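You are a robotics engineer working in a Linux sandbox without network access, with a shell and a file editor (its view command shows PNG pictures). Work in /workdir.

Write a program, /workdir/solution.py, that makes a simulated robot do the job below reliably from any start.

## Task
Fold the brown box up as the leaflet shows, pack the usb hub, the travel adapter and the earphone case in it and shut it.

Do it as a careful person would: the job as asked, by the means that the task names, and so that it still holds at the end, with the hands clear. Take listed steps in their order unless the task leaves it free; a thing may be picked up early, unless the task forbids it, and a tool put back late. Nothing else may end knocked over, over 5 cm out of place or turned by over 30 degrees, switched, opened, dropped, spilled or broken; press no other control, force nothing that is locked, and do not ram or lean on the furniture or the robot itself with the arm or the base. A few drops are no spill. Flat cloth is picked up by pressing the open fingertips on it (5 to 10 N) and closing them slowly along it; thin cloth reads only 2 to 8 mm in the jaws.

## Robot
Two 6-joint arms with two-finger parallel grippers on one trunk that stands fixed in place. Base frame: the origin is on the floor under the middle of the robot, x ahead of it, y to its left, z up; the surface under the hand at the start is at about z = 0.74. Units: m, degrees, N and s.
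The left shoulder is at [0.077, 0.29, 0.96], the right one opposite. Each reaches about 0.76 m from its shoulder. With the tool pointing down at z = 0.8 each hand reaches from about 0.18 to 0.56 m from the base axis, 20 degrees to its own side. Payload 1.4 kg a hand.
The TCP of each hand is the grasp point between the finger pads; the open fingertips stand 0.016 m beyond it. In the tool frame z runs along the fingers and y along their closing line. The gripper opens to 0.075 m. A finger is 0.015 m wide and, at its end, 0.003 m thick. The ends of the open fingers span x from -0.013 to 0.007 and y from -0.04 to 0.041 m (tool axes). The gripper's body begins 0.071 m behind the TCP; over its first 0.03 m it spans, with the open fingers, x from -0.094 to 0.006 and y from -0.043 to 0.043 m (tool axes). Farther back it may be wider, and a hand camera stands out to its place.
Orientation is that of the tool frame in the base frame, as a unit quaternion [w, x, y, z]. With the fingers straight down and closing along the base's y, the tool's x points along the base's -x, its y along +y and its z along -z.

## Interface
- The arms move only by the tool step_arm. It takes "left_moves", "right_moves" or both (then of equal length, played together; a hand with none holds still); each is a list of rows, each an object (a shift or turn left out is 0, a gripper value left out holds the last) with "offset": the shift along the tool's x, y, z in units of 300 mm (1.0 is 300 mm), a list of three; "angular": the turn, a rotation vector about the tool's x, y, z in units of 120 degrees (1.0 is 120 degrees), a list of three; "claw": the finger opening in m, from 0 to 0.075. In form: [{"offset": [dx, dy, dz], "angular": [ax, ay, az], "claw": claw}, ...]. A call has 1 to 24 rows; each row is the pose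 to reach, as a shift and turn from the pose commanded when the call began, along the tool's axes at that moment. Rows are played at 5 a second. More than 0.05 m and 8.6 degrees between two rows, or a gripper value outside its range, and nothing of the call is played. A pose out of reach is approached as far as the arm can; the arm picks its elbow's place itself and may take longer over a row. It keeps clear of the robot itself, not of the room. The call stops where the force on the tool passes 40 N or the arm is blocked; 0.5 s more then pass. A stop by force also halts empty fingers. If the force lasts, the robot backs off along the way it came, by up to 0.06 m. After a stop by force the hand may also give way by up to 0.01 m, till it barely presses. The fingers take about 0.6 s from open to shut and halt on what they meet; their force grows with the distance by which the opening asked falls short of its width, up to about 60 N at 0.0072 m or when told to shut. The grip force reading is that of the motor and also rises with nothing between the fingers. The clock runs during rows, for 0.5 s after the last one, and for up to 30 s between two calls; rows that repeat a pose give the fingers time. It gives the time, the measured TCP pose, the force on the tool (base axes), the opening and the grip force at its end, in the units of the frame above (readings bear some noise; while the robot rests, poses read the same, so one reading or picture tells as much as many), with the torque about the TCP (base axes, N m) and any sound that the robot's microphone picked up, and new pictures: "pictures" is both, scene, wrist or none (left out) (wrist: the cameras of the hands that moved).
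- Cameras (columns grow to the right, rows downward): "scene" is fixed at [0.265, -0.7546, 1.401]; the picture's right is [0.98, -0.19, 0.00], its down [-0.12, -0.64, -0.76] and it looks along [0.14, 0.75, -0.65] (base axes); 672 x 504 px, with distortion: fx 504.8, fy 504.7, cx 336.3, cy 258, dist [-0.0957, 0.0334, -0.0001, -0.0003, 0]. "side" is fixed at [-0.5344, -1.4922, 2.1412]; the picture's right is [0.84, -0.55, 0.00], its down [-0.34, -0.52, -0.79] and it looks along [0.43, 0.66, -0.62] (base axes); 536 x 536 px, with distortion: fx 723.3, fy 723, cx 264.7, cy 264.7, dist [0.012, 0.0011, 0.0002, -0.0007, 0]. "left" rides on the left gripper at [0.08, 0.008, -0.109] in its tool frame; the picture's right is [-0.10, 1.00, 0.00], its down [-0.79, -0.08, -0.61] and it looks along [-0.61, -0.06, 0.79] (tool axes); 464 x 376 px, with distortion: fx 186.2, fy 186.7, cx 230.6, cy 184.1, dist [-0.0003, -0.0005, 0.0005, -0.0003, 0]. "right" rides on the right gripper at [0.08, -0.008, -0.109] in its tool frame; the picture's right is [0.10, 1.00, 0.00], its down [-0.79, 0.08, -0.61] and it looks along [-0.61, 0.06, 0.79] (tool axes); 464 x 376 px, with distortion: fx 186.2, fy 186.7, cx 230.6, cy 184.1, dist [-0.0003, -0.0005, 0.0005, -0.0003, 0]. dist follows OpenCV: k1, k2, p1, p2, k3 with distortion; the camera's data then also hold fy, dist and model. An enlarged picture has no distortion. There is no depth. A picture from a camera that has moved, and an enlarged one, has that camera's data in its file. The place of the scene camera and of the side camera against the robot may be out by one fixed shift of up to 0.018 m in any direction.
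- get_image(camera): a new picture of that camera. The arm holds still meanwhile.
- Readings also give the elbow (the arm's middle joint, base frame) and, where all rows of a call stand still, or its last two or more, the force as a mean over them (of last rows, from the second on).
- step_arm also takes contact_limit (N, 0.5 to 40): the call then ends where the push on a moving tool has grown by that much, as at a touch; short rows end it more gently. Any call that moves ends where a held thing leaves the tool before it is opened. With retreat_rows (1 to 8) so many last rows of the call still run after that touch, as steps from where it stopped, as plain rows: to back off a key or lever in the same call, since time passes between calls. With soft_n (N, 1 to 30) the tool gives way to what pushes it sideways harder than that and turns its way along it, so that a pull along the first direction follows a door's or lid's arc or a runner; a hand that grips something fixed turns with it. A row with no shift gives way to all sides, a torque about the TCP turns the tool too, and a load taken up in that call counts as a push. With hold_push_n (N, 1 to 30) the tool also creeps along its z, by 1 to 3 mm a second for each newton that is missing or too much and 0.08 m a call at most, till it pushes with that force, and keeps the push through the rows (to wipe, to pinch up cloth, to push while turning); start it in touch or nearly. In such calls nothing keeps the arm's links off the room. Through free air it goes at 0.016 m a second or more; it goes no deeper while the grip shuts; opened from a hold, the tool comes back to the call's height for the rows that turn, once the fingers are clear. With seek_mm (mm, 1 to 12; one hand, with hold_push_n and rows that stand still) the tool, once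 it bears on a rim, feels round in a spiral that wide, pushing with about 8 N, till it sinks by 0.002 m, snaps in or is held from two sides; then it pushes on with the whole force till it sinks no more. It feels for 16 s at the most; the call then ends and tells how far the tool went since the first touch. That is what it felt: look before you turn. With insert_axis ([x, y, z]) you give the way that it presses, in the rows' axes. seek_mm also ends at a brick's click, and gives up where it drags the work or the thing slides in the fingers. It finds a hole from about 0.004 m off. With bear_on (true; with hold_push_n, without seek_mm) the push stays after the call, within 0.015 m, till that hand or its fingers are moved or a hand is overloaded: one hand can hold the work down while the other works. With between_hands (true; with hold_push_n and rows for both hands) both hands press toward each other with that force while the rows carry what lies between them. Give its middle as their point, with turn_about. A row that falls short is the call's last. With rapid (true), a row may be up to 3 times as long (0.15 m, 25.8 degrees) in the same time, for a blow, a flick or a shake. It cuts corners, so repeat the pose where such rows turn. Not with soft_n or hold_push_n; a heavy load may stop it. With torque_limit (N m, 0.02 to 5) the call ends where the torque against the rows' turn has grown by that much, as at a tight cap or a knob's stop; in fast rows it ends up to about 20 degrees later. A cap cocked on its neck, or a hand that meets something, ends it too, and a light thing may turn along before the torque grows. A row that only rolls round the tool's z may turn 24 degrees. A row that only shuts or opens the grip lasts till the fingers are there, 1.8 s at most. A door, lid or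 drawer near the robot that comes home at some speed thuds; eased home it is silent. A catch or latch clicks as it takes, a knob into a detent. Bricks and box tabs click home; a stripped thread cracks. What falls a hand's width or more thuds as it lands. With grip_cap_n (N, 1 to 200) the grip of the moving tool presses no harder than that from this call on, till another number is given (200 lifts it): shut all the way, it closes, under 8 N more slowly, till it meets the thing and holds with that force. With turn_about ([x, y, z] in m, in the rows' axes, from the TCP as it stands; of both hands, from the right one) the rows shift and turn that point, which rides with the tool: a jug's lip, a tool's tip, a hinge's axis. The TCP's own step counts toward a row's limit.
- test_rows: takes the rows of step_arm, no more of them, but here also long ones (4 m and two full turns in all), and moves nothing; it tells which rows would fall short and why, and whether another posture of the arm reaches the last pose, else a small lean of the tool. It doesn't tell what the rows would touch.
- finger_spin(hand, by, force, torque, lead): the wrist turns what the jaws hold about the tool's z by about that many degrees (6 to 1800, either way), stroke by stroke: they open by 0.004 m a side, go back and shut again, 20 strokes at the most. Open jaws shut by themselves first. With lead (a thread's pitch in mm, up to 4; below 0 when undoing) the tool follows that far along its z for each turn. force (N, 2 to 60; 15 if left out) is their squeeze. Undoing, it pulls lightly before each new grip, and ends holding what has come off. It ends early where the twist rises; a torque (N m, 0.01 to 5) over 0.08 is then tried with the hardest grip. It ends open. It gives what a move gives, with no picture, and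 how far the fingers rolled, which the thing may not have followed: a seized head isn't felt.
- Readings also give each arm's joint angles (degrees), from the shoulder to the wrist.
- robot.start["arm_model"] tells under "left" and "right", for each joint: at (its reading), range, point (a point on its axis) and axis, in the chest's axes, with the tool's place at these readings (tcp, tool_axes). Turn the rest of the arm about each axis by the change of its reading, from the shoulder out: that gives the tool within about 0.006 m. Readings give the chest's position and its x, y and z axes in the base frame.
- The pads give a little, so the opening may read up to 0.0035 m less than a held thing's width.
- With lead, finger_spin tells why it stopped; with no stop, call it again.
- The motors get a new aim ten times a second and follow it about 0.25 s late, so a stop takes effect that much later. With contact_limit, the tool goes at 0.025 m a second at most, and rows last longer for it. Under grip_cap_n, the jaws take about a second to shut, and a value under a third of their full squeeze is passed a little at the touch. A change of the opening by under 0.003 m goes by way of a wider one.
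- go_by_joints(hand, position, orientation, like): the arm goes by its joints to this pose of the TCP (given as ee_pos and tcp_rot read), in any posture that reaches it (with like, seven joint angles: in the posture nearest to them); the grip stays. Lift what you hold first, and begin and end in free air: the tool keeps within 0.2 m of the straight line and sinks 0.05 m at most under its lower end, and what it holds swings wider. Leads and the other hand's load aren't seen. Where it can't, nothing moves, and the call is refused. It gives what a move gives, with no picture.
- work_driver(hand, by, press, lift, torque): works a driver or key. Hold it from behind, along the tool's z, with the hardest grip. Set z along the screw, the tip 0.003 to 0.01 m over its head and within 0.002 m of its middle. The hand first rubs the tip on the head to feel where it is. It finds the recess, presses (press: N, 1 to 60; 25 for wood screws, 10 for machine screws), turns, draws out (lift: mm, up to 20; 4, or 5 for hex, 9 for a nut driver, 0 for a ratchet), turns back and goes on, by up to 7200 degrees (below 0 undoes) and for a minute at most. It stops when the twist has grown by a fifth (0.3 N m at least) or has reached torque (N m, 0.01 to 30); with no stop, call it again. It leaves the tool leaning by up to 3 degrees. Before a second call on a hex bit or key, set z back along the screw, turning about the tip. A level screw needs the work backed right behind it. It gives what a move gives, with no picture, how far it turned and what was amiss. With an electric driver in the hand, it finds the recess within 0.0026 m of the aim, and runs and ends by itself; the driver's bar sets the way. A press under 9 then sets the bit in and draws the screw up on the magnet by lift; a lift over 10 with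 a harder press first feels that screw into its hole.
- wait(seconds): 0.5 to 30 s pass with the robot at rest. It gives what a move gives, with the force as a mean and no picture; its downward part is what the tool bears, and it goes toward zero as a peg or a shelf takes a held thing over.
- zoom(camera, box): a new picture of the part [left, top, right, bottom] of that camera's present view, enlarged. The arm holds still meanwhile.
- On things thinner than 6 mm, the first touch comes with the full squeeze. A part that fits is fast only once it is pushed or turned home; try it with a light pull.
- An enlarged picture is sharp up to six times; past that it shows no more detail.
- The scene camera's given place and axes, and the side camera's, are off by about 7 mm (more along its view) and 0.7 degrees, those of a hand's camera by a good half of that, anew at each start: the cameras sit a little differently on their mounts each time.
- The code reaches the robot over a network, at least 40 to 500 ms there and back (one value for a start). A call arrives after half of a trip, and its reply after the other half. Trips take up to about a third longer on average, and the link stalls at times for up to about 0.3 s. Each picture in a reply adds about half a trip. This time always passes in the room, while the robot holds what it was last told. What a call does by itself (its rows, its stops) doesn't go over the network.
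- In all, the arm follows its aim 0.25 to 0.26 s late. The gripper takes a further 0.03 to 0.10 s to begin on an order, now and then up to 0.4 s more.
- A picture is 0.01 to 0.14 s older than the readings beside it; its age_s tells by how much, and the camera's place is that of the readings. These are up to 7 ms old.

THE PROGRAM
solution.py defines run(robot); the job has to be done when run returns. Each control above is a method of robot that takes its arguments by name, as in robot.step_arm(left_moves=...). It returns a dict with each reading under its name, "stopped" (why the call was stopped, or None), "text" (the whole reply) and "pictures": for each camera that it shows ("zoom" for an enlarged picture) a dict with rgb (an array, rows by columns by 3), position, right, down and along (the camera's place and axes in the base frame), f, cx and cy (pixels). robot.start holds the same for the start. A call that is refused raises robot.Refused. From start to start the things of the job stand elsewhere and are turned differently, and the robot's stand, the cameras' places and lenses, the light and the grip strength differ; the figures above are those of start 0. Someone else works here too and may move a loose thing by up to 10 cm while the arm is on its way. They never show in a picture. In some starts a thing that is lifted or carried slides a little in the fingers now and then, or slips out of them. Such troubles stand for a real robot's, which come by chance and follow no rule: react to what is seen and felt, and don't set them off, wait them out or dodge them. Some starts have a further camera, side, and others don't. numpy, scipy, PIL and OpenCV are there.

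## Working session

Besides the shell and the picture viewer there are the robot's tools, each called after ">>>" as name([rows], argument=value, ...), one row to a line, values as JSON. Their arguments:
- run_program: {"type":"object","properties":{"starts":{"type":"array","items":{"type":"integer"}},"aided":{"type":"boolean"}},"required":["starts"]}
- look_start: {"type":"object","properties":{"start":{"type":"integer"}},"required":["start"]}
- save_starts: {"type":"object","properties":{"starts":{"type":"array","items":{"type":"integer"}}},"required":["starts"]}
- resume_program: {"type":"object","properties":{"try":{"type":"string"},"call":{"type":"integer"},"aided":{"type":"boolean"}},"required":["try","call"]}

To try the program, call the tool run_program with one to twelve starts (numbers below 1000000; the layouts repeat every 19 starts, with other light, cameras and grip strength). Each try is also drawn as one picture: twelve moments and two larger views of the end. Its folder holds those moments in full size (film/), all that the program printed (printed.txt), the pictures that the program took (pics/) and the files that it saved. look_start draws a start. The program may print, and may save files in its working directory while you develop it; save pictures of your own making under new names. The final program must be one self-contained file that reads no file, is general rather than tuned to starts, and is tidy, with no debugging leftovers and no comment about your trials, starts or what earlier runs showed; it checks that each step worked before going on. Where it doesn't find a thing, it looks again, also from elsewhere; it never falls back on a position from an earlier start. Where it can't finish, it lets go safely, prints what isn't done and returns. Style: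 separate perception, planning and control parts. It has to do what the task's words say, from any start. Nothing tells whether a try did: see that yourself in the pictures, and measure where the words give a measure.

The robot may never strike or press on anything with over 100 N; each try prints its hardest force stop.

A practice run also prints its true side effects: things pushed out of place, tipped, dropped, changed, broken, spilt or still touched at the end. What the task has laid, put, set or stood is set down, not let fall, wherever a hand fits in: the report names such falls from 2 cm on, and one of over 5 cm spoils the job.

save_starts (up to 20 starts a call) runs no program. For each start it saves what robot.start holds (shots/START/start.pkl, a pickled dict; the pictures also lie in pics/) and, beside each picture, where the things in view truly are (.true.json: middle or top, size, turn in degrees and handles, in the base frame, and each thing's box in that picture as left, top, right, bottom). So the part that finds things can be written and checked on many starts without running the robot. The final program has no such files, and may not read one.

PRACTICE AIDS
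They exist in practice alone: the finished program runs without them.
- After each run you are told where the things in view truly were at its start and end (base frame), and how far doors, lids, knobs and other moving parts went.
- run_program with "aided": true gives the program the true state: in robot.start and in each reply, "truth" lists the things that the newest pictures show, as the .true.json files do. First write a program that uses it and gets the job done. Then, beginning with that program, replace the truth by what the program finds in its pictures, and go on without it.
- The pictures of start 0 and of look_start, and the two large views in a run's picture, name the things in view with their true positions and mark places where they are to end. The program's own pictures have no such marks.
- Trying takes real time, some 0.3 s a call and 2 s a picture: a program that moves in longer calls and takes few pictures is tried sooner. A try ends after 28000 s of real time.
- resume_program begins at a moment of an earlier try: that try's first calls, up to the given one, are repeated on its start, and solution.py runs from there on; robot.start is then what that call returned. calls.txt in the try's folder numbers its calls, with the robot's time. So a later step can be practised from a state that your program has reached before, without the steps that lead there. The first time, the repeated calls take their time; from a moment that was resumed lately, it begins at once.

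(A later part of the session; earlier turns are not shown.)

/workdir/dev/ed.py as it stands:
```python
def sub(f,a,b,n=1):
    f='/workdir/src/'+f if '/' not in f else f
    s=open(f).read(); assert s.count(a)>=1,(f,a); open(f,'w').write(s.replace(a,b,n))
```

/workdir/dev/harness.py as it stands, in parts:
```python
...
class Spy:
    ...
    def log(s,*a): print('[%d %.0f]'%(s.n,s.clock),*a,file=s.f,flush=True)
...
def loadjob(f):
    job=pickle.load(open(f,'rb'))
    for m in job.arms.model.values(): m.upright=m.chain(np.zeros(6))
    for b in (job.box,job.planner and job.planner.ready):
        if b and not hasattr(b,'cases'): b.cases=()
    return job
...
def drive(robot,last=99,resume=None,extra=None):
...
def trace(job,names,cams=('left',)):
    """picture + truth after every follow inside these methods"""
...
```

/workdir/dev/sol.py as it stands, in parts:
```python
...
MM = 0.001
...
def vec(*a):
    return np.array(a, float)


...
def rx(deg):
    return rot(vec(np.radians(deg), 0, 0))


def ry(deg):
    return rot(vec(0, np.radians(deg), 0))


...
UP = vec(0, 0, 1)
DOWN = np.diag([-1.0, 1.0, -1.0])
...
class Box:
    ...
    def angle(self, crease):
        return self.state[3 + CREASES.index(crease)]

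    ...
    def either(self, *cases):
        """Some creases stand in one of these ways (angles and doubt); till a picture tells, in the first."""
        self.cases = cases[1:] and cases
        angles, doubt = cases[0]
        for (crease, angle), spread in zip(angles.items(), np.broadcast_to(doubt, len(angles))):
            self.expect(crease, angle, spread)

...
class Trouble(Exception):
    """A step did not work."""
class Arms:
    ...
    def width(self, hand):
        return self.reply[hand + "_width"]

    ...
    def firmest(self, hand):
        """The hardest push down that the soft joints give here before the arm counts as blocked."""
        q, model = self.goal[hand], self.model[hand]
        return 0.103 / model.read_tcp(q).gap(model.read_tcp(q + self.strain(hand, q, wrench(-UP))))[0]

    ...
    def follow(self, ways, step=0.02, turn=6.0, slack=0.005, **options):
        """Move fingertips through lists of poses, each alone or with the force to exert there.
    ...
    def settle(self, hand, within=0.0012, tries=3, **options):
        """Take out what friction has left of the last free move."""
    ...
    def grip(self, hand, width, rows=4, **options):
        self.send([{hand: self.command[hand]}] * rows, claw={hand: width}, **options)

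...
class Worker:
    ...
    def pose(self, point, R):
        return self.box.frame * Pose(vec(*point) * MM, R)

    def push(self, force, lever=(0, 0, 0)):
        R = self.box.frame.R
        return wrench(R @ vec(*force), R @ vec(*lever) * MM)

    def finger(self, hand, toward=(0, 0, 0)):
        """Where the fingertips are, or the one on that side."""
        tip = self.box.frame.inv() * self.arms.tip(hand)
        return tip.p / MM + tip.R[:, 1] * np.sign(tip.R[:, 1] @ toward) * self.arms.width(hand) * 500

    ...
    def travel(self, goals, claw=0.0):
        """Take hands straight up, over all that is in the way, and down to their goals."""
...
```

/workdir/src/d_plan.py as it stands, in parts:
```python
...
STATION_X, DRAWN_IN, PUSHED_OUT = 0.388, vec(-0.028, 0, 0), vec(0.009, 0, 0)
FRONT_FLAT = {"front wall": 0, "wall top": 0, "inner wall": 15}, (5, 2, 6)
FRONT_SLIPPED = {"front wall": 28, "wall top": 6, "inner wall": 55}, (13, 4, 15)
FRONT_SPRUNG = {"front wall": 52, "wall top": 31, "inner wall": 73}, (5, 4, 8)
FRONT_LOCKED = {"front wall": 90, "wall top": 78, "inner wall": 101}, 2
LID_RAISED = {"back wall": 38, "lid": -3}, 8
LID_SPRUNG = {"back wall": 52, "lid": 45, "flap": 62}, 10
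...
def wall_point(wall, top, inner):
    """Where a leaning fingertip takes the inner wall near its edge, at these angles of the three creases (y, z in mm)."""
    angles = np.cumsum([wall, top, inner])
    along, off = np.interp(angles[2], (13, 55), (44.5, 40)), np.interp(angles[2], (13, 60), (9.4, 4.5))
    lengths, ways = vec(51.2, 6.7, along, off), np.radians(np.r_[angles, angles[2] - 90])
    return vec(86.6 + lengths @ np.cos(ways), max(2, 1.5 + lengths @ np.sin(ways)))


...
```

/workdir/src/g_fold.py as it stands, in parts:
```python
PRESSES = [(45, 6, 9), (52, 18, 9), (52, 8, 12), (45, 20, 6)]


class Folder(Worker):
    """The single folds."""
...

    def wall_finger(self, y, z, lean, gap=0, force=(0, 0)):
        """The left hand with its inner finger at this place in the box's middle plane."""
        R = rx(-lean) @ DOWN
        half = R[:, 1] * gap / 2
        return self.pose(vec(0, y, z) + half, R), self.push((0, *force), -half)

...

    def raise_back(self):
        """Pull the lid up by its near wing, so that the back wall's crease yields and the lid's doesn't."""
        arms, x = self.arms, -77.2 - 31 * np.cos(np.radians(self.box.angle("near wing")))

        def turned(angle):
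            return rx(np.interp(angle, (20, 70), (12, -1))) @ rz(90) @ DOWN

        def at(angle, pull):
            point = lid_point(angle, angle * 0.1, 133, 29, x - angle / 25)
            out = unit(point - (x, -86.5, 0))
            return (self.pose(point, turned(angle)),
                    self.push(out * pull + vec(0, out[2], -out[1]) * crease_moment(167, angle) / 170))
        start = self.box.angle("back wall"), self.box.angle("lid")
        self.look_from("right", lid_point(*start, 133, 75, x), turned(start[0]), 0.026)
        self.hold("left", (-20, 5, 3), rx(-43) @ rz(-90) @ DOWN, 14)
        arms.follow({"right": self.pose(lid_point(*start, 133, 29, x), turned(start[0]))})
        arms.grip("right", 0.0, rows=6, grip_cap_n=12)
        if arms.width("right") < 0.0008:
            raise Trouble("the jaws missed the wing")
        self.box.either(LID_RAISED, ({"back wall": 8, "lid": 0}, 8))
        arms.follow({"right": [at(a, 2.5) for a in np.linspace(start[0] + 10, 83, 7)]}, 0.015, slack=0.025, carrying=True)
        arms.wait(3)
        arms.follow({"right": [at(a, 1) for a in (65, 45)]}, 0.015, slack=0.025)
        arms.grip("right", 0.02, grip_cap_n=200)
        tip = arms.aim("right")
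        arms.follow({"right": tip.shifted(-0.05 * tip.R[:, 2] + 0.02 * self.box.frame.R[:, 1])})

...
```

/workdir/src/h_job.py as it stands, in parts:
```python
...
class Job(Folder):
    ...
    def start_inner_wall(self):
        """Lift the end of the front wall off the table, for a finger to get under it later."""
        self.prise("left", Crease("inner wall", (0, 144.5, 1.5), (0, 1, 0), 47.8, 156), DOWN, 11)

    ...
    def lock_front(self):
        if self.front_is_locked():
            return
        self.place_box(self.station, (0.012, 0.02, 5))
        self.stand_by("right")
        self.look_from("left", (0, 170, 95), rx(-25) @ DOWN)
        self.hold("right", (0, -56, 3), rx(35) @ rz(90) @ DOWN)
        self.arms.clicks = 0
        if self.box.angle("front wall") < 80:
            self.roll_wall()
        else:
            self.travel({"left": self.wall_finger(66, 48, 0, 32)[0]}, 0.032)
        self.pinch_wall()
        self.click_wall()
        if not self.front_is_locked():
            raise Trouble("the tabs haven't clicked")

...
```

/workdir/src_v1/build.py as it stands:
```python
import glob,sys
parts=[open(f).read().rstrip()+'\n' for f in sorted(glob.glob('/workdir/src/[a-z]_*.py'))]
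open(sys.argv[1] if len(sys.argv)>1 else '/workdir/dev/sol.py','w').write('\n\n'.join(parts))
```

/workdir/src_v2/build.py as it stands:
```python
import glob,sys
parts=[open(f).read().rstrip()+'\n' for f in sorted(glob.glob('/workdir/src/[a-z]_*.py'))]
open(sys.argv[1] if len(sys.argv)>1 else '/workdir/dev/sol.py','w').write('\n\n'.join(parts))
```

View /workdir/pics/a.png

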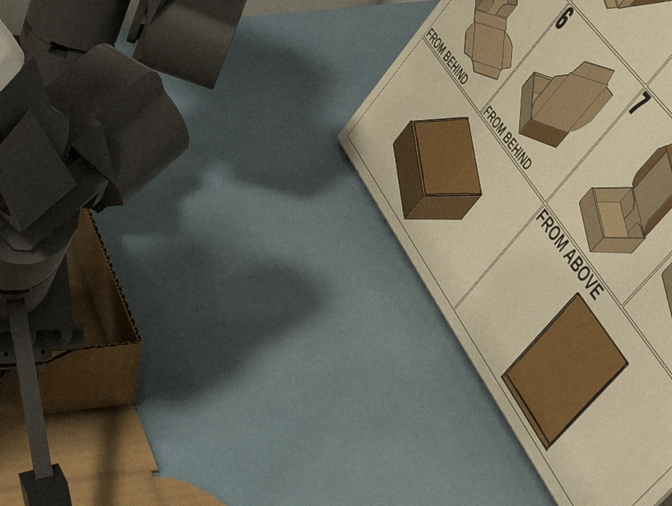

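```bash
cd /workdir; cat > /tmp/e.py <<'E'
import sys; sys.path.insert(0,'/workdir/dev')
from ed import sub
import re
f='/workdir/src/g_fold.py'; s=open(f).read()
s=s.replace('PRESSES = [(45, 6, 9), (52, 18, 9), (52, 8, 12), (45, 20, 6)]\n\n\n','')
a=s.index('    def wall_finger'); b=s.index('    def raise_back')
new='''    def wall_finger(self, y, z, lean, gap=0, force=(0, 0), heel=0):
        """The left hand with its inner finger at this place of the front wall's section, its heel lowered by an angle."""
        R = ry(heel) @ rx(-lean) @ DOWN
        half = R[:, 1] * gap / 2
        return self.pose(vec(ROLL_X, y, z) + half, R), self.push((0, *force), -half)

    def roll_wall(self):
        """Raise the front wall from its end and turn the inner wall over the ears, into the opening jaws."""
        arms, at, bias = self.arms, self.wall_finger, np.zeros(2)
        angles = vec(*map(self.box.angle, FRONT_FLAT[0]))
        y, z = wall_point(*angles)
        flat = angles[0] < 20 and angles.sum() < 50
        self.travel({"left": at(y + 17, z + 12, 30, 0 if flat else 48)[0]}, 0.0 if flat else 0.048)
        self.box.either(FRONT_SPRUNG, FRONT_SLIPPED, FRONT_FLAT, FRONT_LOCKED)
        if flat:
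            arms.follow({"left": [at(y + 13, z, 30), at(y + 6, z, 30)]}, 0.005)
            arms.settle("left", 0.0015, 1)
            arms.follow({"left": [at(y, z, 30, 0, (-1, 0)), at(y - 2, z + 1, 30, 0, (-3, 0))]
                         + [at(*p, 30, 0, (f, 0)) for *p, f in [(184, 16, -2.5), (180, 27, -2), (171, 43, -1.6),
                                                                (159, 57, -1.3), (146, 68, -1.2)] if p[1] > z + 5]}, 0.006)
            over = [(134, 75, 12), (122, 79, 24), (110, 81, 36), (97, 80, 48), (80, 76, 48), (66, 68, 48)]
        else:
            arms.follow({"left": [at(y + 8, z + 2, 30, 48), at(y, z, 30, 48, (-1, 0))]}, 0.006)
            over = [(*wall_point(*angles + (vec(76, 30, 74) - angles) * t), 48) for t in (0.2, 0.4, 0.6, 0.8)]
        for y, z, lean, gap, force, heel in [(y, z, 29, gap, (-1.3, -0.5), 0) for y, z, gap in over] + [
                (58, 57, 22, 48, (-1.5, -1.5), 0), (56, 51, 18, 47, (-1, -2), 5), (56, 45, 14, 45, (-1, -2.5), 11),
                (60, 36, 9, 40, (-1, -3), 18), (67, 28, 3, 30, (-1, -3), HEEL)]:
            arms.follow({"left": [at(y, z, lean, gap, bias + force, heel)]}, 0.004, 3, claw={"left": gap * MM})
            miss = self.finger("left", (0, -1, 0))[1:] - (y, z)
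            bias = vec(np.clip(bias[0] - 0.15 * miss[0], -5, 5), np.clip(bias[1] - 0.3 * miss[1], -4, 2))

    def pinch_wall(self):
        """Squeeze the front wall and the inner wall together."""
        arms, at = self.arms, self.wall_finger
        arms.follow({"left": [at(72, 25, 0, 22, (0, -3), HEEL)]}, 0.006, claw={"left": 0.02}, rest=2)
        arms.follow({"left": [at(78, 24, 0, 10, (0, -4), HEEL)]}, 0.006, claw={"left": 0.0}, grip_cap_n=200, rest=10)
        if not 0.005 < arms.width("left") < 0.014:
            raise Trouble("the front wall isn't rolled in")

    def click_wall(self):
        """With the jaws loose round the rolled wall, the heel of the hand presses its tabs home."""
        arms = self.arms
        x, y, _ = self.finger("left")

        def jaws(z, down=0):
            return self.pose((x, y, z), ry(HEEL) @ DOWN), self.push(-down * UP, (120, 0, 38))
        for gap in (9.5, 8.5, 10.5):
            arms.grip("left", gap * MM, rows=6)
            for force in (10, 18, 0.95 * arms.firmest("left")):
                if arms.clicks < 2:
                    arms.follow({"left": jaws(15, force)}, 0.004, rest=3)
            if arms.clicks >= 2:
                break
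            arms.follow({"left": jaws(15, 8)})
        self.box.either(*[FRONT_LOCKED] if arms.clicks >= 2 else [FRONT_SPRUNG, FRONT_LOCKED])
        arms.follow({"left": jaws(15, 2)})
        arms.grip("left", 0.03)
        arms.follow({"left": [jaws(30), jaws(75)]}, 0.015, slack=0.03, rest=2)

'''
s=s[:a]+new+s[b:]
open(f,'w').write(s)
sub('/workdir/src/d_plan.py','LID_RAISED =','ROLL_X, HEEL = -56, 25\nLID_RAISED =')
sub('/workdir/src/d_plan.py','"inner wall": 15}, (5, 2, 6)','"inner wall": 24}, (5, 2, 6)')
sub('/workdir/src/h_job.py','47.8, 156), DOWN, 11)','47.8, 156), DOWN, 22)')
sub('/workdir/src/h_job.py','self.wall_finger(66, 48, 0, 32)[0]','self.wall_finger(66, 48, 0, 32, heel=HEEL)[0]')
E
python /tmp/e.py; python src/build.py; cat > dev/exp.py <<'E'
from harness import *
def run(robot):
    r=Spy(robot); job=loadjob('/workdir/runs/098_start0/at_415.pkl'); job.robot=job.arms.robot=r; r.n=job.n; job.arms.reply=robot.start
    job.watch=['front wall','wall top','inner wall']; a=job.arms; self=job
    try:
        job.start_inner_wall()
        trace(job,['roll_wall','pinch_wall','click_wall'])
        job.lock_front()
    except Exception: r.log(traceback.format_exc()[-700:])
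    print('done')
E
```

```text
(no output)
```

>>> resume_program(try="098_start0", call=415, aided=true)

```text
start 0: the program ran to its end; ended at 1048 s after 90 calls; force stops 1, the hardest at 40 N; side effects: none; picture: runs/100_start0/film.png
truly, at the start (base frame, m): brown box middle [0.357, -0.037, 0.741], turned 174.0 degrees; usb hub middle [0.577, 0.141, 0.749], turned -31.0 degrees; brown box inside top [0.357, -0.039, 0.743], turned 174.0 degrees; travel adapter middle [0.551, -0.027, 0.754], turned 99.0 degrees; earphone case middle [0.551, -0.166, 0.752], turned 84.0 degrees; brown box right front ear middle [0.262, 0.085, 0.741], turned to -0.0 degrees (shut 90.0, open 0.0); brown box back wall middle [0.346, -0.149, 0.741], turned to -0.0 degrees (shut 90.0, open 0.0); brown box inner wall middle [0.374, 0.131, 0.741], turned to -0.0 degrees (shut 90.0, open 0.0); brown box wall top middle [0.371, 0.103, 0.741], turned to -0.0 degrees (shut 90.0, open 0.0); brown box right back ear middle [0.239, -0.138, 0.741], turned to 0.0 degrees (shut 90.0, open 0.0); brown box front wall middle [0.368, 0.074, 0.741], turned to -0.0 degrees (shut 90.0, open 0.0); brown box lid middle [0.335, -0.256, 0.741], turned to 0.0 degrees (shut 90.0, open 0.0); brown box right lid wing middle [0.238, -0.249, 0.741], turned to 0.0 degrees (shut 90.0, open 0.0); brown box right side middle [0.25, -0.027, 0.741], turned to -0.0 degrees (shut 90.0, open 0.0); brown box left back ear middle [0.452, -0.159, 0.741], turned to 0.0 degrees (shut 90.0, open 0.0); brown box left lid wing middle [0.431, -0.269, 0.741], turned to 0.0 degrees (shut 90.0, open 0.0)
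truly, at the end (base frame, m): brown box middle [0.396, 0.01, 0.741], turned 177.0 degrees; usb hub middle [0.502, 0.303, 0.749], turned -1.0 degrees; brown box inside top [0.396, 0.009, 0.743], turned 177.0 degrees; travel adapter middle [0.373, 0.301, 0.754], turned -179.0 degrees; earphone case middle [0.282, 0.324, 0.752], turned 101.0 degrees; brown box wall top middle [0.4, 0.094, 0.793], turned to 79.0 degrees (shut 90.0, open 0.0); brown box right side middle [0.314, 0.014, 0.767], turned to 88.9 degrees (shut 90.0, open 0.0); brown box inner wall middle [0.4, 0.09, 0.769], turned to 100.1 degrees (shut 90.0, open 0.0); brown box right front ear middle [0.347, 0.096, 0.768], turned to 89.6 degrees (shut 90.0, open 0.0); brown box front wall middle [0.4, 0.097, 0.767], turned to 89.6 degrees (shut 90.0, open 0.0); brown box right back ear middle [0.339, -0.07, 0.768], turned to 90.9 degrees (shut 90.0, open 0.0); brown box left front ear middle [0.453, 0.091, 0.768], turned to 89.6 degrees (shut 90.0, open 0.0); brown box left side middle [0.478, 0.006, 0.767], turned to 88.8 degrees (shut 90.0, open 0.0); brown box left back ear middle [0.446, -0.075, 0.768], turned to 90.7 degrees (shut 90.0, open 0.0); brown box back wall middle [0.391, -0.102, 0.742], turned to 0.2 degrees (shut 90.0, open 0.0); brown box lid flap middle [0.381, -0.311, 0.742], turned to 0.1 degrees (shut 90.0, open 0.0)
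truly, parts that move: brown box right front ear turns from 90 (shut) to 0 (open) degrees: -0 at the start, -0 to 93.5 on the way, 89.6 at the end; brown box back wall turns from 90 (shut) to 0 (open) degrees: -0 at the start, -0 to 0.2 on the way, 0.2 at the end; brown box inner wall turns from 90 (shut) to 0 (open) degrees: -0 at the start, -0 to 133.9 on the way, 100.1 at the end; brown box wall top turns from 90 (shut) to 0 (open) degrees: -0 at the start, -0.2 to 80.4 on the way, 79 at the end; brown box right back ear turns from 90 (shut) to 0 (open) degrees: 0 at the start, 0 to 91.7 on the way, 90.9 at the end; brown box front wall turns from 90 (shut) to 0 (open) degrees: -0 at the start, -0.3 to 90.6 on the way, 89.6 at the end; brown box lid turns from 90 (shut) to 0 (open) degrees: 0 at the start, -0.2 to 0 on the way, -0.2 at the end; brown box right lid wing turns from 90 (shut) to 0 (open) degrees: 0 at the start, 0 to 0.1 on the way, 0.1 at the end
done
```

```bash
cd /workdir; cut -c1-200 runs/100_start0/log.txt | sed 's/ r \[.*w0 box/ box/'
```

```text
[419 916]  look l 391 20 -1.7 (397 20 -2) Ns=85(84) Nbe=90 a93/0.89
[423 927]   MSG stopped in row 15 (left hand): the force on the tool passed its limit at 40 N (the readings are from after the stop); the commanded pose is now the measured one
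[427 933]  bite inner wall behind 13.0 (9.5, None)
[429 935]  look l 388 14 -1.9 (397 14 -1) Fs=86(86) in=17(14) a93/0.88
[437 956]  bite inner wall behind 13.0 (8.500000000000007, True)
[439 957]  look l 386 10 -2.9 (395 9 -2) Nbe=90(91) Fbe=88 in=23(22) a94/0.88
[441 960]  look l 388 9 -2.7 (395 9 -2) Fs=87(86) Ffe=86(86) Fbe=90(91) a197/0.99
[444 964]  look l 388 9 -2.8 (395 9 -2) Ns=85(84) Fbe=90 a214/0.96
[451 979]   T  l [-59.8 192.1   8.4] e[-3.8 -1.9 -0.5] F[0 0 0] w0 box 395 9 -2 z0 fw=0 top=0 in=22
[454 985]   T  l [-53.5 146.   67.4] e[ 2.5  0.  -0.6] F[ 0 -1  0] w0 box 395 9 -2 z0 fw=26 top=12 in=41
[456 987]   T  l [-53.1 143.7  69. ] e[ 2.9  4.5 -3.1] F[ 0 -1  0] w12 box 395 9 -2 z0 fw=31 top=13 in=43
[458 989]   T  l [-53.2 136.6  72.9] e[ 2.8  4.1 -0.3] F[ 0 -2  0] w24 box 395 9 -2 z0 fw=39 top=13 in=44
[460 990]   T  l [-52.8 127.9  74.5] e[3.2 2.2 2.2] F[ 0 -3  1] w36 box 395 9 -2 z0 fw=49 top=13 in=45
[462 992]   T  l [-51.5 114.5  72.9] e[ 4.5 -3.5  4.6] F[ 0 -3  0] w48 box 395 9 -2 z0 fw=58 top=14 in=50
[464 994]   T  l [-53.2  95.4  68.4] e[ 2.8 -5.6  4. ] F[ 0 -2 -1] w48 box 395 9 -2 z0 fw=68 top=15 in=57
[466 997]   T  l [-52.4  82.2  59.3] e[ 3.6 -4.8  3. ] F[ 0 -2 -3] w48 box 395 9 -2 z0 fw=76 top=15 in=68
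[468 998]   T  l [-52.2  79.   44.7] e[ 3.8 -1.2 -3.3] F[ 0 -1 -5] w48 box 395 9 -2 z0 fw=78 top=15 in=94
[470 1000]   T  l [-53.4  76.4  42.5] e[ 3.2 -1.9 -1.2] F[ 0 -1 -4] w48 box 395 9 -2 z0 fw=82 top=15 in=96
[472 1002]   T  l [-54.4  76.6  36.5] e[ 2.6 -1.3 -3.2] F[ 0  0 -4] w45 box 395 9 -2 z0 fw=84 top=15 in=108
[474 1004]   T  l [-50.5  70.2  30.2] e[ 6.4 -9.6 -2.8] F[ 0  0 -4] w40 box 395 9 -2 z0 fw=86 top=14 in=116
[475 1006]   MSG stopped in row 5 (left hand): the held thing left the tool; the commanded pose is now the measured one
[479 1009]   T  l [-51.5  75.7  24.9] e[ 4.8 -6.2 -2.4] F[ 0  1 -3] w30 box 395 10 -3 z0 fw=90 top=12 in=134
[480 1011]   MSG stopped in row 4 (left hand): the held thing left the tool; the commanded pose is now the measured one
[484 1014]   T  l [-52.4  77.9  25.4] e[ 3.6 -5.1  0.4] F[ 0  0 -3] w20 box 395 10 -3 z0 fw=90 top=26 in=131
[486 1018]   T  l [-51.8  83.   23.5] e[ 4.2  0.  -0.5] F[ 0  0 -4] w8 box 395 10 -3 z0 fw=91 top=57 in=122
[488 1022]   MSG stopped in row 7 (left hand): the held thing left the tool; the commanded pose is now the measured one
[492 1025]   T  l [-51.   83.1  22.6] e[0.8 0.1 7.6] F[  0   0 -10] w10 box 396 10 -3 z0 fw=90 top=59 in=120
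[494 1027]   T  l [-50.8  83.6  19.9] e[1.  0.5 4.9] F[  0   0 -18] w10 box 396 10 -3 z0 fw=90 top=74 in=106
[495 1030]   MSG heard: click, click
[496 1030]   T  l [-52.8  84.7  17.5] e[-1.1  1.6  2.5] F[  0   0 -26] w10 box 396 10 -3 z0 fw=90 top=80 in=100
[498 1032]   T  l [-51.4  84.   21.7] e[0.4 1.  6.7] F[ 0  0 -2] w10 box 396 10 -3 z0 fw=90 top=80 in=100
[501 1037]   T  l [-51.3  85.7  72. ] e[ 0.4  2.7 -3. ] F[0 0 0] w29 box 396 10 -3 z0 fw=90 top=79 in=100
[505 1048]  look l 391 9 -3.4 (396 10 -3) Ns=84(89) Fs=88(89) Nfe=85(90) Ffe=86(90) Nbe=90(91) Fbe=90(91) fw=90(90) top=78(79) in=101(100) a202/1.00
```

```bash
cd /workdir; sed -i 's/for gap in (9.5, 8.5, 10.5):/for gap in (9.5, 10.5, 8.5):/' src/g_fold.py; python src/build.py; cat dev/rep.py; python dev/rep.py 098 | cut -c1-260
```

```text
"""compact report of a batch: python rep.py 092 [-v]"""
import sys,glob,re
for d in sorted(glob.glob('/workdir/runs/%s_start*'%sys.argv[1]),key=lambda d:int(d.split('start')[1])):
    try: L=open(d+'/log.txt').read().split('\n')
    except OSError: print(d,'no log'); continue
    steps=[]; cur=None; notes=[]
    for l in L:
        m=re.match(r'\[(\d+) (\d+)\] +(.*)',l)
        if not m: continue
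        n,t,s=m.groups(); w=s.split()
        if w[0]=='STEP': cur=[w[1],'']; steps.append(cur)
        elif w[0]=='bite': cur[1]+='B' if 'True' in s else 'x' if 'None)' in s else 'b'
        elif w[0] in('sweep','drag','move','FIND'): cur[1]+={'sweep':'s','drag':'d','move':'m','FIND':'F'}[w[0]]
        elif w[0]=='LET': cur[1]+='!'; notes.append('%s@%s %s'%(cur[0],n,' '.join(re.findall(r'in (\w+)',s)[:4])+': '+s.split('Trouble:')[-1][-200:][:70]))
        elif w[0]=='MSG' and 'click' in s: cur[1]+='c'*s.count('click')
        elif w[0]=='MSG' and 'left the tool' not in s and 'passed its limit' not in s: notes.append('%s@%s %s'%(cur[0],n,s[4:80]))
        elif w[0]=='FAILED': notes.append('FAILED '+[x for x in L if x.strip()][-1][:100])
    print(d.split('/')[-1],'t',t,'n',n,'END' if any('] END' in l for l in L) else '...',' '.join(a+b for a,b in steps if b),'| last',steps[-1][0])
    for x in notes[:(99 if '-v' in sys.argv else 7)]: print('     ',x)
098_start0 t 1152 n 594 ... 1mmmmd 3B 4bBssss 5dbBss 6d 10!!! | last 10
      10@458 pinch_wall lock_front attempt:  the front wall isn't rolled in
      10@507 send play follow f:  stopped in row 2 (left hand): the force on the tool passed its limit 
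      10@551 pinch_wall lock_front attempt:  the front wall isn't rolled in
      FAILED sol.Trouble: the front wall isn't rolled in
098_start1 t 1059 n 533 ... 1mmmd 3B 4bBss 5ddbxss 6d 10!!! | last 10
      10@403 pinch_wall lock_front attempt:  the front wall isn't rolled in
      10@447 pinch_wall lock_front attempt:  the front wall isn't rolled in
      10@490 pinch_wall lock_front attempt:  the front wall isn't rolled in
      FAILED sol.Trouble: the front wall isn't rolled in
098_start3 t 1840 n 934 END 1mmmddmmmmmm 3BB 4bbBss 5ddbBsss 6d 10!cc 11Bs 12bbBBs 13bbBBs 15mmm | last 17
      10@592 lock_front attempt:  the tabs haven't clicked
098_start4 t 2738 n 1199 END 1mmmmd 3BB 4bbBsss 5ddbBsss 6d 8!d 10!!!cc 11Bs 12bBBss 13bbbBBss 15mm!Fmm | last 17
      7@392 left hand out of reach, approached as far as the arm can: row 1 (row 1: the 
      8@413 send play follow f:  stopped in row 15 (left hand): the force on the tool passed its limit
      10@594 lock_front attempt:  the tabs haven't clicked
      10@698 lock_front attempt:  the tabs haven't clicked
      10@802 lock_front attempt:  the tabs haven't clicked
      15@1134 send play follow f:  stopped in row 16 (left hand): the held thing left the tool; the comm
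098_start5 t 1478 n 851 ... 1mmmmd 3BB 4bbBBss 5ddBsss 6d 10!d!!d | last 10
      10@523 lock_front attempt:  the tabs haven't clicked
      10@634 lock_front attempt:  the tabs haven't clicked
      10@741 lock_front attempt:  the tabs haven't clicked
      FAILED sol.Trouble: the tabs haven't clicked
098_start6 t 1413 n 661 ... 1mmmmddd 3B 4bBss 5dbxBsss 6d 10!!! | last 10
      10@462 pinch_wall lock_front attempt:  the front wall isn't rolled in
      10@578 lock_front attempt:  the tabs haven't clicked
      10@617 pinch_wall lock_front attempt:  the front wall isn't rolled in
      FAILED sol.Trouble: the front wall isn't rolled in
098_start7 t 1262 n 615 ... 1mmmFmmd 3B 4bBsss 5dbxBsss 6d 10!!! | last 10
      10@485 pinch_wall lock_front attempt:  the front wall isn't rolled in
      10@529 pinch_wall lock_front attempt:  the front wall isn't rolled in
      10@572 pinch_wall lock_front attempt:  the front wall isn't rolled in
      FAILED sol.Trouble: the front wall isn't rolled in
098_start9 t 1727 n 886 END 1mmmmdd 3BB 4bbBsss 5dbBsss 6d 10d!cc 11Bs 12bbbBBs 13bBBs 15mmm | last 17
      10@566 lock_front attempt:  the tabs haven't clicked
098_start10 t 1540 n 798 ... 1mmdd 3BB 4bbBss 5dbBss 6d 10!!! | last 10
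      10@483 lock_front attempt:  the tabs haven't clicked
      10@587 lock_front attempt:  the tabs haven't clicked
      10@691 lock_front attempt:  the tabs haven't clicked
      FAILED sol.Trouble: the tabs haven't clicked
098_start12 t 1631 n 885 ... 1mmmmdd 3BB 4bBsss 5dbBssss 6d 10!!! | last 10
      10@567 lock_front attempt:  the tabs haven't clicked
      10@675 lock_front attempt:  the tabs haven't clicked
      10@780 lock_front attempt:  the tabs haven't clicked
      FAILED sol.Trouble: the tabs haven't clicked
098_start13 t 1726 n 880 END 1mmmmdd 3B 4dbBss 5dxbBss 6d 10!!cc 11Bs 12bbBs 13bBBs 15mmm | last 17
      10@437 pinch_wall lock_front attempt:  the front wall isn't rolled in
      10@547 lock_front attempt:  the tabs haven't clicked
      10@645 left hand out of reach, approached as far as the arm can: row 1 (row 1: the 
098_start14 t 1245 n 621 ... 1mmmmmdd 3B 4bBss 5dxbbBsss 6d 10!!! | last 10
      10@488 pinch_wall lock_front attempt:  the front wall isn't rolled in
      10@535 pinch_wall lock_front attempt:  the front wall isn't rolled in
      10@578 pinch_wall lock_front attempt:  the front wall isn't rolled in
      FAILED sol.Trouble: the front wall isn't rolled in
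```

```bash
cd /workdir; sed -n '/STEP 7/,/STEP 9/p' runs/098_start4/log.txt | cut -c1-230; sed -n '/STEP 15/,/STEP 16/p' runs/098_start4/log.txt | cut -c1-200 | head -40; sed -n 1,38p src/h_job.py; sed -n 57,78p src/h_job.py; sed -n '109,$p' src/h_job.py; sed -n '141,$p' src/f_work.py
```

```text
[374 941] STEP 7 fold in a far ear real 936 cpu 15
[386 970]  look r 387 53 0.3 (397 45 -1) Fs=86(87) Nbe=-14 a63/0.97
[392 990]   MSG left hand out of reach, approached as far as the arm can: row 1 (row 1: the arm can't take that pose from this posture; short by 0.0 m and 5.0 degrees)
[397 1004]  look r 387 54 -0.5 (397 46 -1) Fs=87(87) Ffe=83(74) Nbe=-14(-13) Fbe=89(90) in=21 a97/0.98
[397 1004] STEP 8 fold in a near ear real 1001 cpu 15
[409 1035]  look l 386 53 0.1 (396 46 -1) Fs=86(86) Ffe=82(74) in=21(20) a86/0.91
[411 1042]   MSG stopped in row 15 (left hand): the force on the tool passed its limit at 40 N (the readings are from after the stop); the commanded pose is now the measured one
[413 1045]  LET GO  line 1234, in send <-  line 1242, in play <-  line 1267, in follow <-  line 88, in f sol.Trouble: stopped in row 15 (left hand): the force on the tool passed its limit at 40 N (the readings are from after 
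[425 1071]  look l 408 42 -5.5 (418 33 -7) Nfe=83(7) Fbe=88(90) a90/0.80
[425 1071]  drag [388.  50.   0.]
[431 1089]  look l 386 54 0.1 (397 46 -1) Ns=88(87) Nfe=83(7) Nbe=-14 Fbe=91 a132/0.95
[444 1120]  look l 386 52 0.8 (395 47 0) Ns=88(88) Nbe=-14(-13) Fbe=91(90) a71/0.92
[457 1158]  look l 387 51 0.7 (396 47 0) Nfe=86(88) a125/0.99
[457 1158] STEP 9 fold in a near ear real 1154 cpu 17
[1113 2529] STEP 15 pack the items real 2727 cpu 31
[1113 2529]  move usb [485.5 327.7 195. ] (499 322 -168 z9) l head 15 lean 0 open 58 to [391.8  15.2 180. ]
[1125 2559]   now usb [390.3  19.7 182. ] (399 14 -180 z12)
[1125 2559]  move tra [366.3 320.    4. ] (379 317 0 z14) l head 4 lean 0 open 66 to [427.8  78.2 270. ]
[1132 2577]   MSG stopped in row 16 (left hand): the held thing left the tool; the commanded pose is now the measured one
[1134 2580]  LET GO  line 1234, in send <-  line 1242, in play <-  line 1267, in follow <-  line 88, in f sol.Trouble: stopped in row 16 (left hand): the held thing left the tool; the commanded pose i
[1138 2587]  FIND travel adapter
[1143 2595]   now tra [390.8 223.8 140. ] (400 219 -37 z14)
[1143 2595]  move tra [390.8 223.8 140. ] (400 219 -37 z14) l head -40 lean 10 open 66 to [430.8  78.2 180. ]
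[1156 2624]   now tra [422.6  80.5 180. ] (434 75 -1 z17)
[1156 2624]  move ear [391.5 418.5 214. ] (408 419 35 z12) l head 34 lean 0 open 70 to [358.8  78.2 180. ]
[1169 2654]   now ear [355.1  81.2 180. ] (367 75 -1 z15)
[1169 2654] STEP 16 shut the lid real 2836 cpu 32
# ---------------------------------------------------------------- the job

class Job(Folder):
    """The steps of the leaflet and the packing; each is checked, and tried again if it hasn't worked."""

    def attempt(self, action, tries=4):
        for left in range(tries - 1, -1, -1):
            try:
                return action()
            except Trouble:
                if not left:
                    raise
                self.let_go()

    def stow_items(self):
        """Put the items out of the blank's way and, as far as there is room, where they are handy for the packing."""
        plan = self.planner
        for _ in range(16):
            blocked = keep_clear(self.table, self.box, self.station)
            in_way = [i for i in self.items if (self.table.cover([i.block]) & blocked).any()]
            todo = in_way + [i for i in self.items if i not in in_way and not plan.packing(i, plan.ready)]
            moves = ((item, way(item, self.box, blocked)) for way, items in
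                     ((plan.stowing, todo), (plan.handing_over, todo), (plan.clearing, in_way)) for item in items)
            item, move = next((pair for pair in moves if pair[1]), (None, None))
            if not move:
                break
            self.move_item(item, move)
        if in_way:
            raise Trouble("the %s can't be put aside" % in_way[0].name)

    def make_room(self):
        """Clear the place where the box is to be folded, and draw the blank there."""
        self.stow_items()
        self.stand_by("right")
        self.look_from("left", (0, 60, 110), self.planner.leaning("left", self.box.frame(vec(0, 0.06, 0))))
        self.place_box(self.station + DRAWN_IN)
        self.stow_items()

    def fold_ear(self, k, hand):
        name = "%s %s ear" % (END[k], "front" if hand == "left" else "back")
        view = (-35 - 25 * k, SIDE[hand] * 30, 80), rz(SIDE[hand] * (30 * k - 90)) @ DOWN
        if self.box.cases:
            self.look_from(hand, *view)
        self.place_box(self.station, (0.012, 0.02, 5))
        self.stand_by(*HANDS)
        self.clamp(OTHER[hand], k)
        self.swing_ear(hand, k, name, 143 if hand == "left" else 153)
        self.arms.follow({OTHER[hand]: self.arms.aim(OTHER[hand])}, rest=0)
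        self.arms.grip(OTHER[hand], 0.03, rows=3, grip_cap_n=200)
        self.stand_by(OTHER[hand])
        self.look_from(hand, *view)
        if self.box.angle(name) < 70:
            raise Trouble("the %s isn't folded in" % name)

    def front_is_locked(self):
        self.stand_by("right")
        self.look_from("left", (-20, 20, 110), ry(-20) @ DOWN)
        return self.box.angle("front wall") > 80 and self.arms.clicks >= 2

    def lock_front(self):
    def raise_back_wall(self):
        for _ in range(3):
            self.stand_by("right")
            self.look_from("left", (0, 10, 150), rx(-30) @ rz(-80) @ DOWN)
            if self.box.angle("back wall") > 25:
                return
            self.stand_by("left")
            self.place_box(self.station, (0.012, 0.02, 5))
            self.raise_back()
        raise Trouble("the back wall doesn't come up")

    def pack(self):
        plan, box = self.planner, self.box
        plan.ready = box
        for _ in range(10):
            todo = [i for i in self.items if not is_packed(i, box)]
            if not todo:
                return
            astray = [i for i in self.items if i not in todo and off_slot(i, box) > 0.008]
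            blocked = cv2.dilate(self.table.cover(box.solids()), np.ones((33, 33)))
            anyhow = partial(plan.packing, anyhow=True)
            ways = ((plan.packing, todo), (anyhow, todo), (partial(plan.stowing, blocked=blocked), todo), (anyhow, astray),
                    (partial(plan.clearing, blocked=blocked), todo))
            moves = ((item, way(item, box)) for way, items in ways for item in items)
            item, move = next((pair for pair in moves if pair[1]), (None, None))
            if not move:
                raise Trouble("there is no way to take the " + todo[0].name)
            self.move_item(item, move)
        raise Trouble("the items don't stay in the box")

    def shut(self):
        for _ in range(3):
            self.stand_by("right")
            self.look_from("left", (0, 60, 170), rx(-20) @ rz(-60) @ DOWN)
            if self.box.angle("back wall") + self.box.angle("lid") > 174:
                return
            self.close_lid()
            self.arms.wait(3)
        raise Trouble("the lid doesn't stay shut")

    def steps(self):
        steps = [("find the things", self.survey), ("make room", self.make_room), ("measure the blank", self.refine),
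                 ("start the inner wall", self.start_inner_wall)]
        steps += [("raise the %s side" % END[k], partial(self.raise_side, k)) for k in (1, -1)]
        steps += [("fold in a %s ear" % END[k], partial(self.fold_ear, k, h)) for k in (1, -1) for h in HANDS]
        steps += [("lock the front wall", self.lock_front)]
        steps += [("fold the " + (END[k] + " wing" if k else "flap"), partial(self.fold_lid_part, k)) for k in (0, -1, 1)]
        return steps + [("raise the back wall", self.raise_back_wall), ("pack the items", self.pack),
                        ("shut the lid", self.shut), ("take the hands away", partial(self.stand_by, *HANDS))]


def run(robot):
    job = Job(robot)
    steps = job.steps()
    for i, (_, step) in enumerate(steps):
        try:
            job.attempt(step)
        except (Trouble, robot.Refused) as trouble:
            print("Not done: %s (%s)." % (", ".join(name for name, _ in steps[i:]), trouble))
            with suppress(Trouble, robot.Refused):
                job.let_go()
            return
    print("The box is folded, packed and shut.")
            self.travel({hand: pose})
            pictures = pictures[-2:] + [self.picture(hand)]
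            if len(pictures) > 1 and find_item(item, pictures, self.floor):
                return
        raise Trouble("the %s isn't to be seen" % item.name)

    # moving things

    def move_item(self, item, move):
        """Carry out a transfer. Wherever the item is afterwards, it has been seen there."""
        arms, (hand, grasp, width, opening) = self.arms, move.grasp
        self.stand_by(OTHER[hand])
        planned = item.frame
        self.travel({hand: (planned * grasp).shifted(0.05 * UP)}, opening)
        if not confirm_item(item, [self.picture(hand)]):
            return self.find(item)
        shift, turn = planned.gap(item.frame)
        if shift > 0.01 or turn > 15:
            return
        try:
            arms.follow({hand: [(item.frame * grasp).shifted(0.035 * UP), item.frame * grasp]}, 0.012)
            arms.settle(hand, 0.002, 2)
            arms.grip(hand, 0.0, rows=7, grip_cap_n=30)
            if not width - 0.007 < arms.width(hand) < width + 0.011:
                raise Trouble("the grasp missed")
            way = carry(item, move, Relief(self.table, self.box, [i for i in self.items if i is not item], 0.01))
            above = way[-1].shifted(0.012 * UP)
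            arms.follow({hand: way[:-1] + [above]}, 0.022, 7.5, slack=0.01, carrying=True)
            arms.settle(hand, 0.002, 1, carrying=True)
            arms.follow({hand: [way[-1], (way[-1].shifted(-0.001 * UP), wrench(-1.5 * UP))]}, 0.005, carrying=True)
            item.state, item.foot = move.goal, self.floor(*move.goal[:2])
            arms.grip(hand, min(0.075, arms.width(hand) + 0.013), grip_cap_n=200)
            arms.follow({hand: [way[-1], way[-1].shifted(0.055 * UP)]}, slack=0.01, rest=2)
            if confirm_item(item, [self.picture(hand)]):
                return
        except Trouble:
            item.state = np.r_[arms.tip(hand).p[:2], item.state[2]]
            self.let_go()
        self.find(item)

    def drag(self, goal):
        """Two fingertips, pressed on the card, take the box along to the goal."""
        arms, tracks, down = self.arms, self.planner.tracks(self.box, goal), 9
        R = {h: self.planner.leaning(h, *tracks[h]) for h in HANDS}
        self.travel({h: Pose(tracks[h][0] + 0.01 * UP, R[h]) for h in HANDS})
        arms.follow({h: [Pose(tracks[h][0] + MM * UP, R[h]), (Pose(tracks[h][0], R[h]), wrench(-down * UP))]
                     for h in HANDS}, 0.005)
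        ways = {}
        for h, track in tracks.items():
            off, way = (arms.tip(h).p - track[0]) * (1, 1, 0), track[-1] - track[0]
            pull = wrench(0.45 * down * way / max(0.01, np.linalg.norm(way)) - down * UP)
            ways[h] = [(Pose(p + off, R[h]), pull) for p in track] + [(Pose(track[-1] + off, R[h]), wrench(-down * UP))]
        arms.follow(ways, 0.012)
        self.box.state[:3] = goal
        self.box.loosen(0.008, 3.0)
        lifted = {h: Pose(arms.tip(h).p, R[h]) for h in HANDS}
        arms.follow({h: [p, p.shifted(0.085 * UP)] for h, p in lifted.items()}, slack=0.02, rest=2)
        self.look("left")

    def place_box(self, goal, within=(0.01, 0.015, 4)):
        """See that the box lies at the goal, give or take so much."""
        for _ in range(5):
            if (np.abs(self.box.state[:3] - goal) < within).all():
                return
            self.drag(goal)
        raise Trouble("the box can't be put straight")
```

```bash
cd /workdir; cp -r src src_v3; cat > dev/exp.py <<'E'
from harness import *
def run(robot):
    def extra(job):
        job.watch=['front wall','wall top','inner wall']
        trace(job,['roll_wall','pinch_wall','click_wall'])
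    drive(robot,extra=extra)
E
cd dev; timeout -s INT 300 python -u dry.py 0.05 2>&1 | tail -8
```

```text
  TROUBLE start the inner wall the inner wall doesn't come off the table ['dry:49', 'start_inner_wall:1829', 'prise:1556']
 y 0.050 t 1324 calls 463 pics 83 cpu 8 u:l h-33 l25 t0 r0->0.49,0.33 z20 | t:l h-82 l39 t0 r0->0.38,0.32 z25 | e:r h85 l10 t0 r0->box z22 | e:l h0 l18 t0 r0->0.59,0.24 z23 | u:l h-0 l0 t0 r0->box z73 | t:l h-0 l0 t0 r0->box z73 | e:l h0 l18 t0 r0->box z75
```

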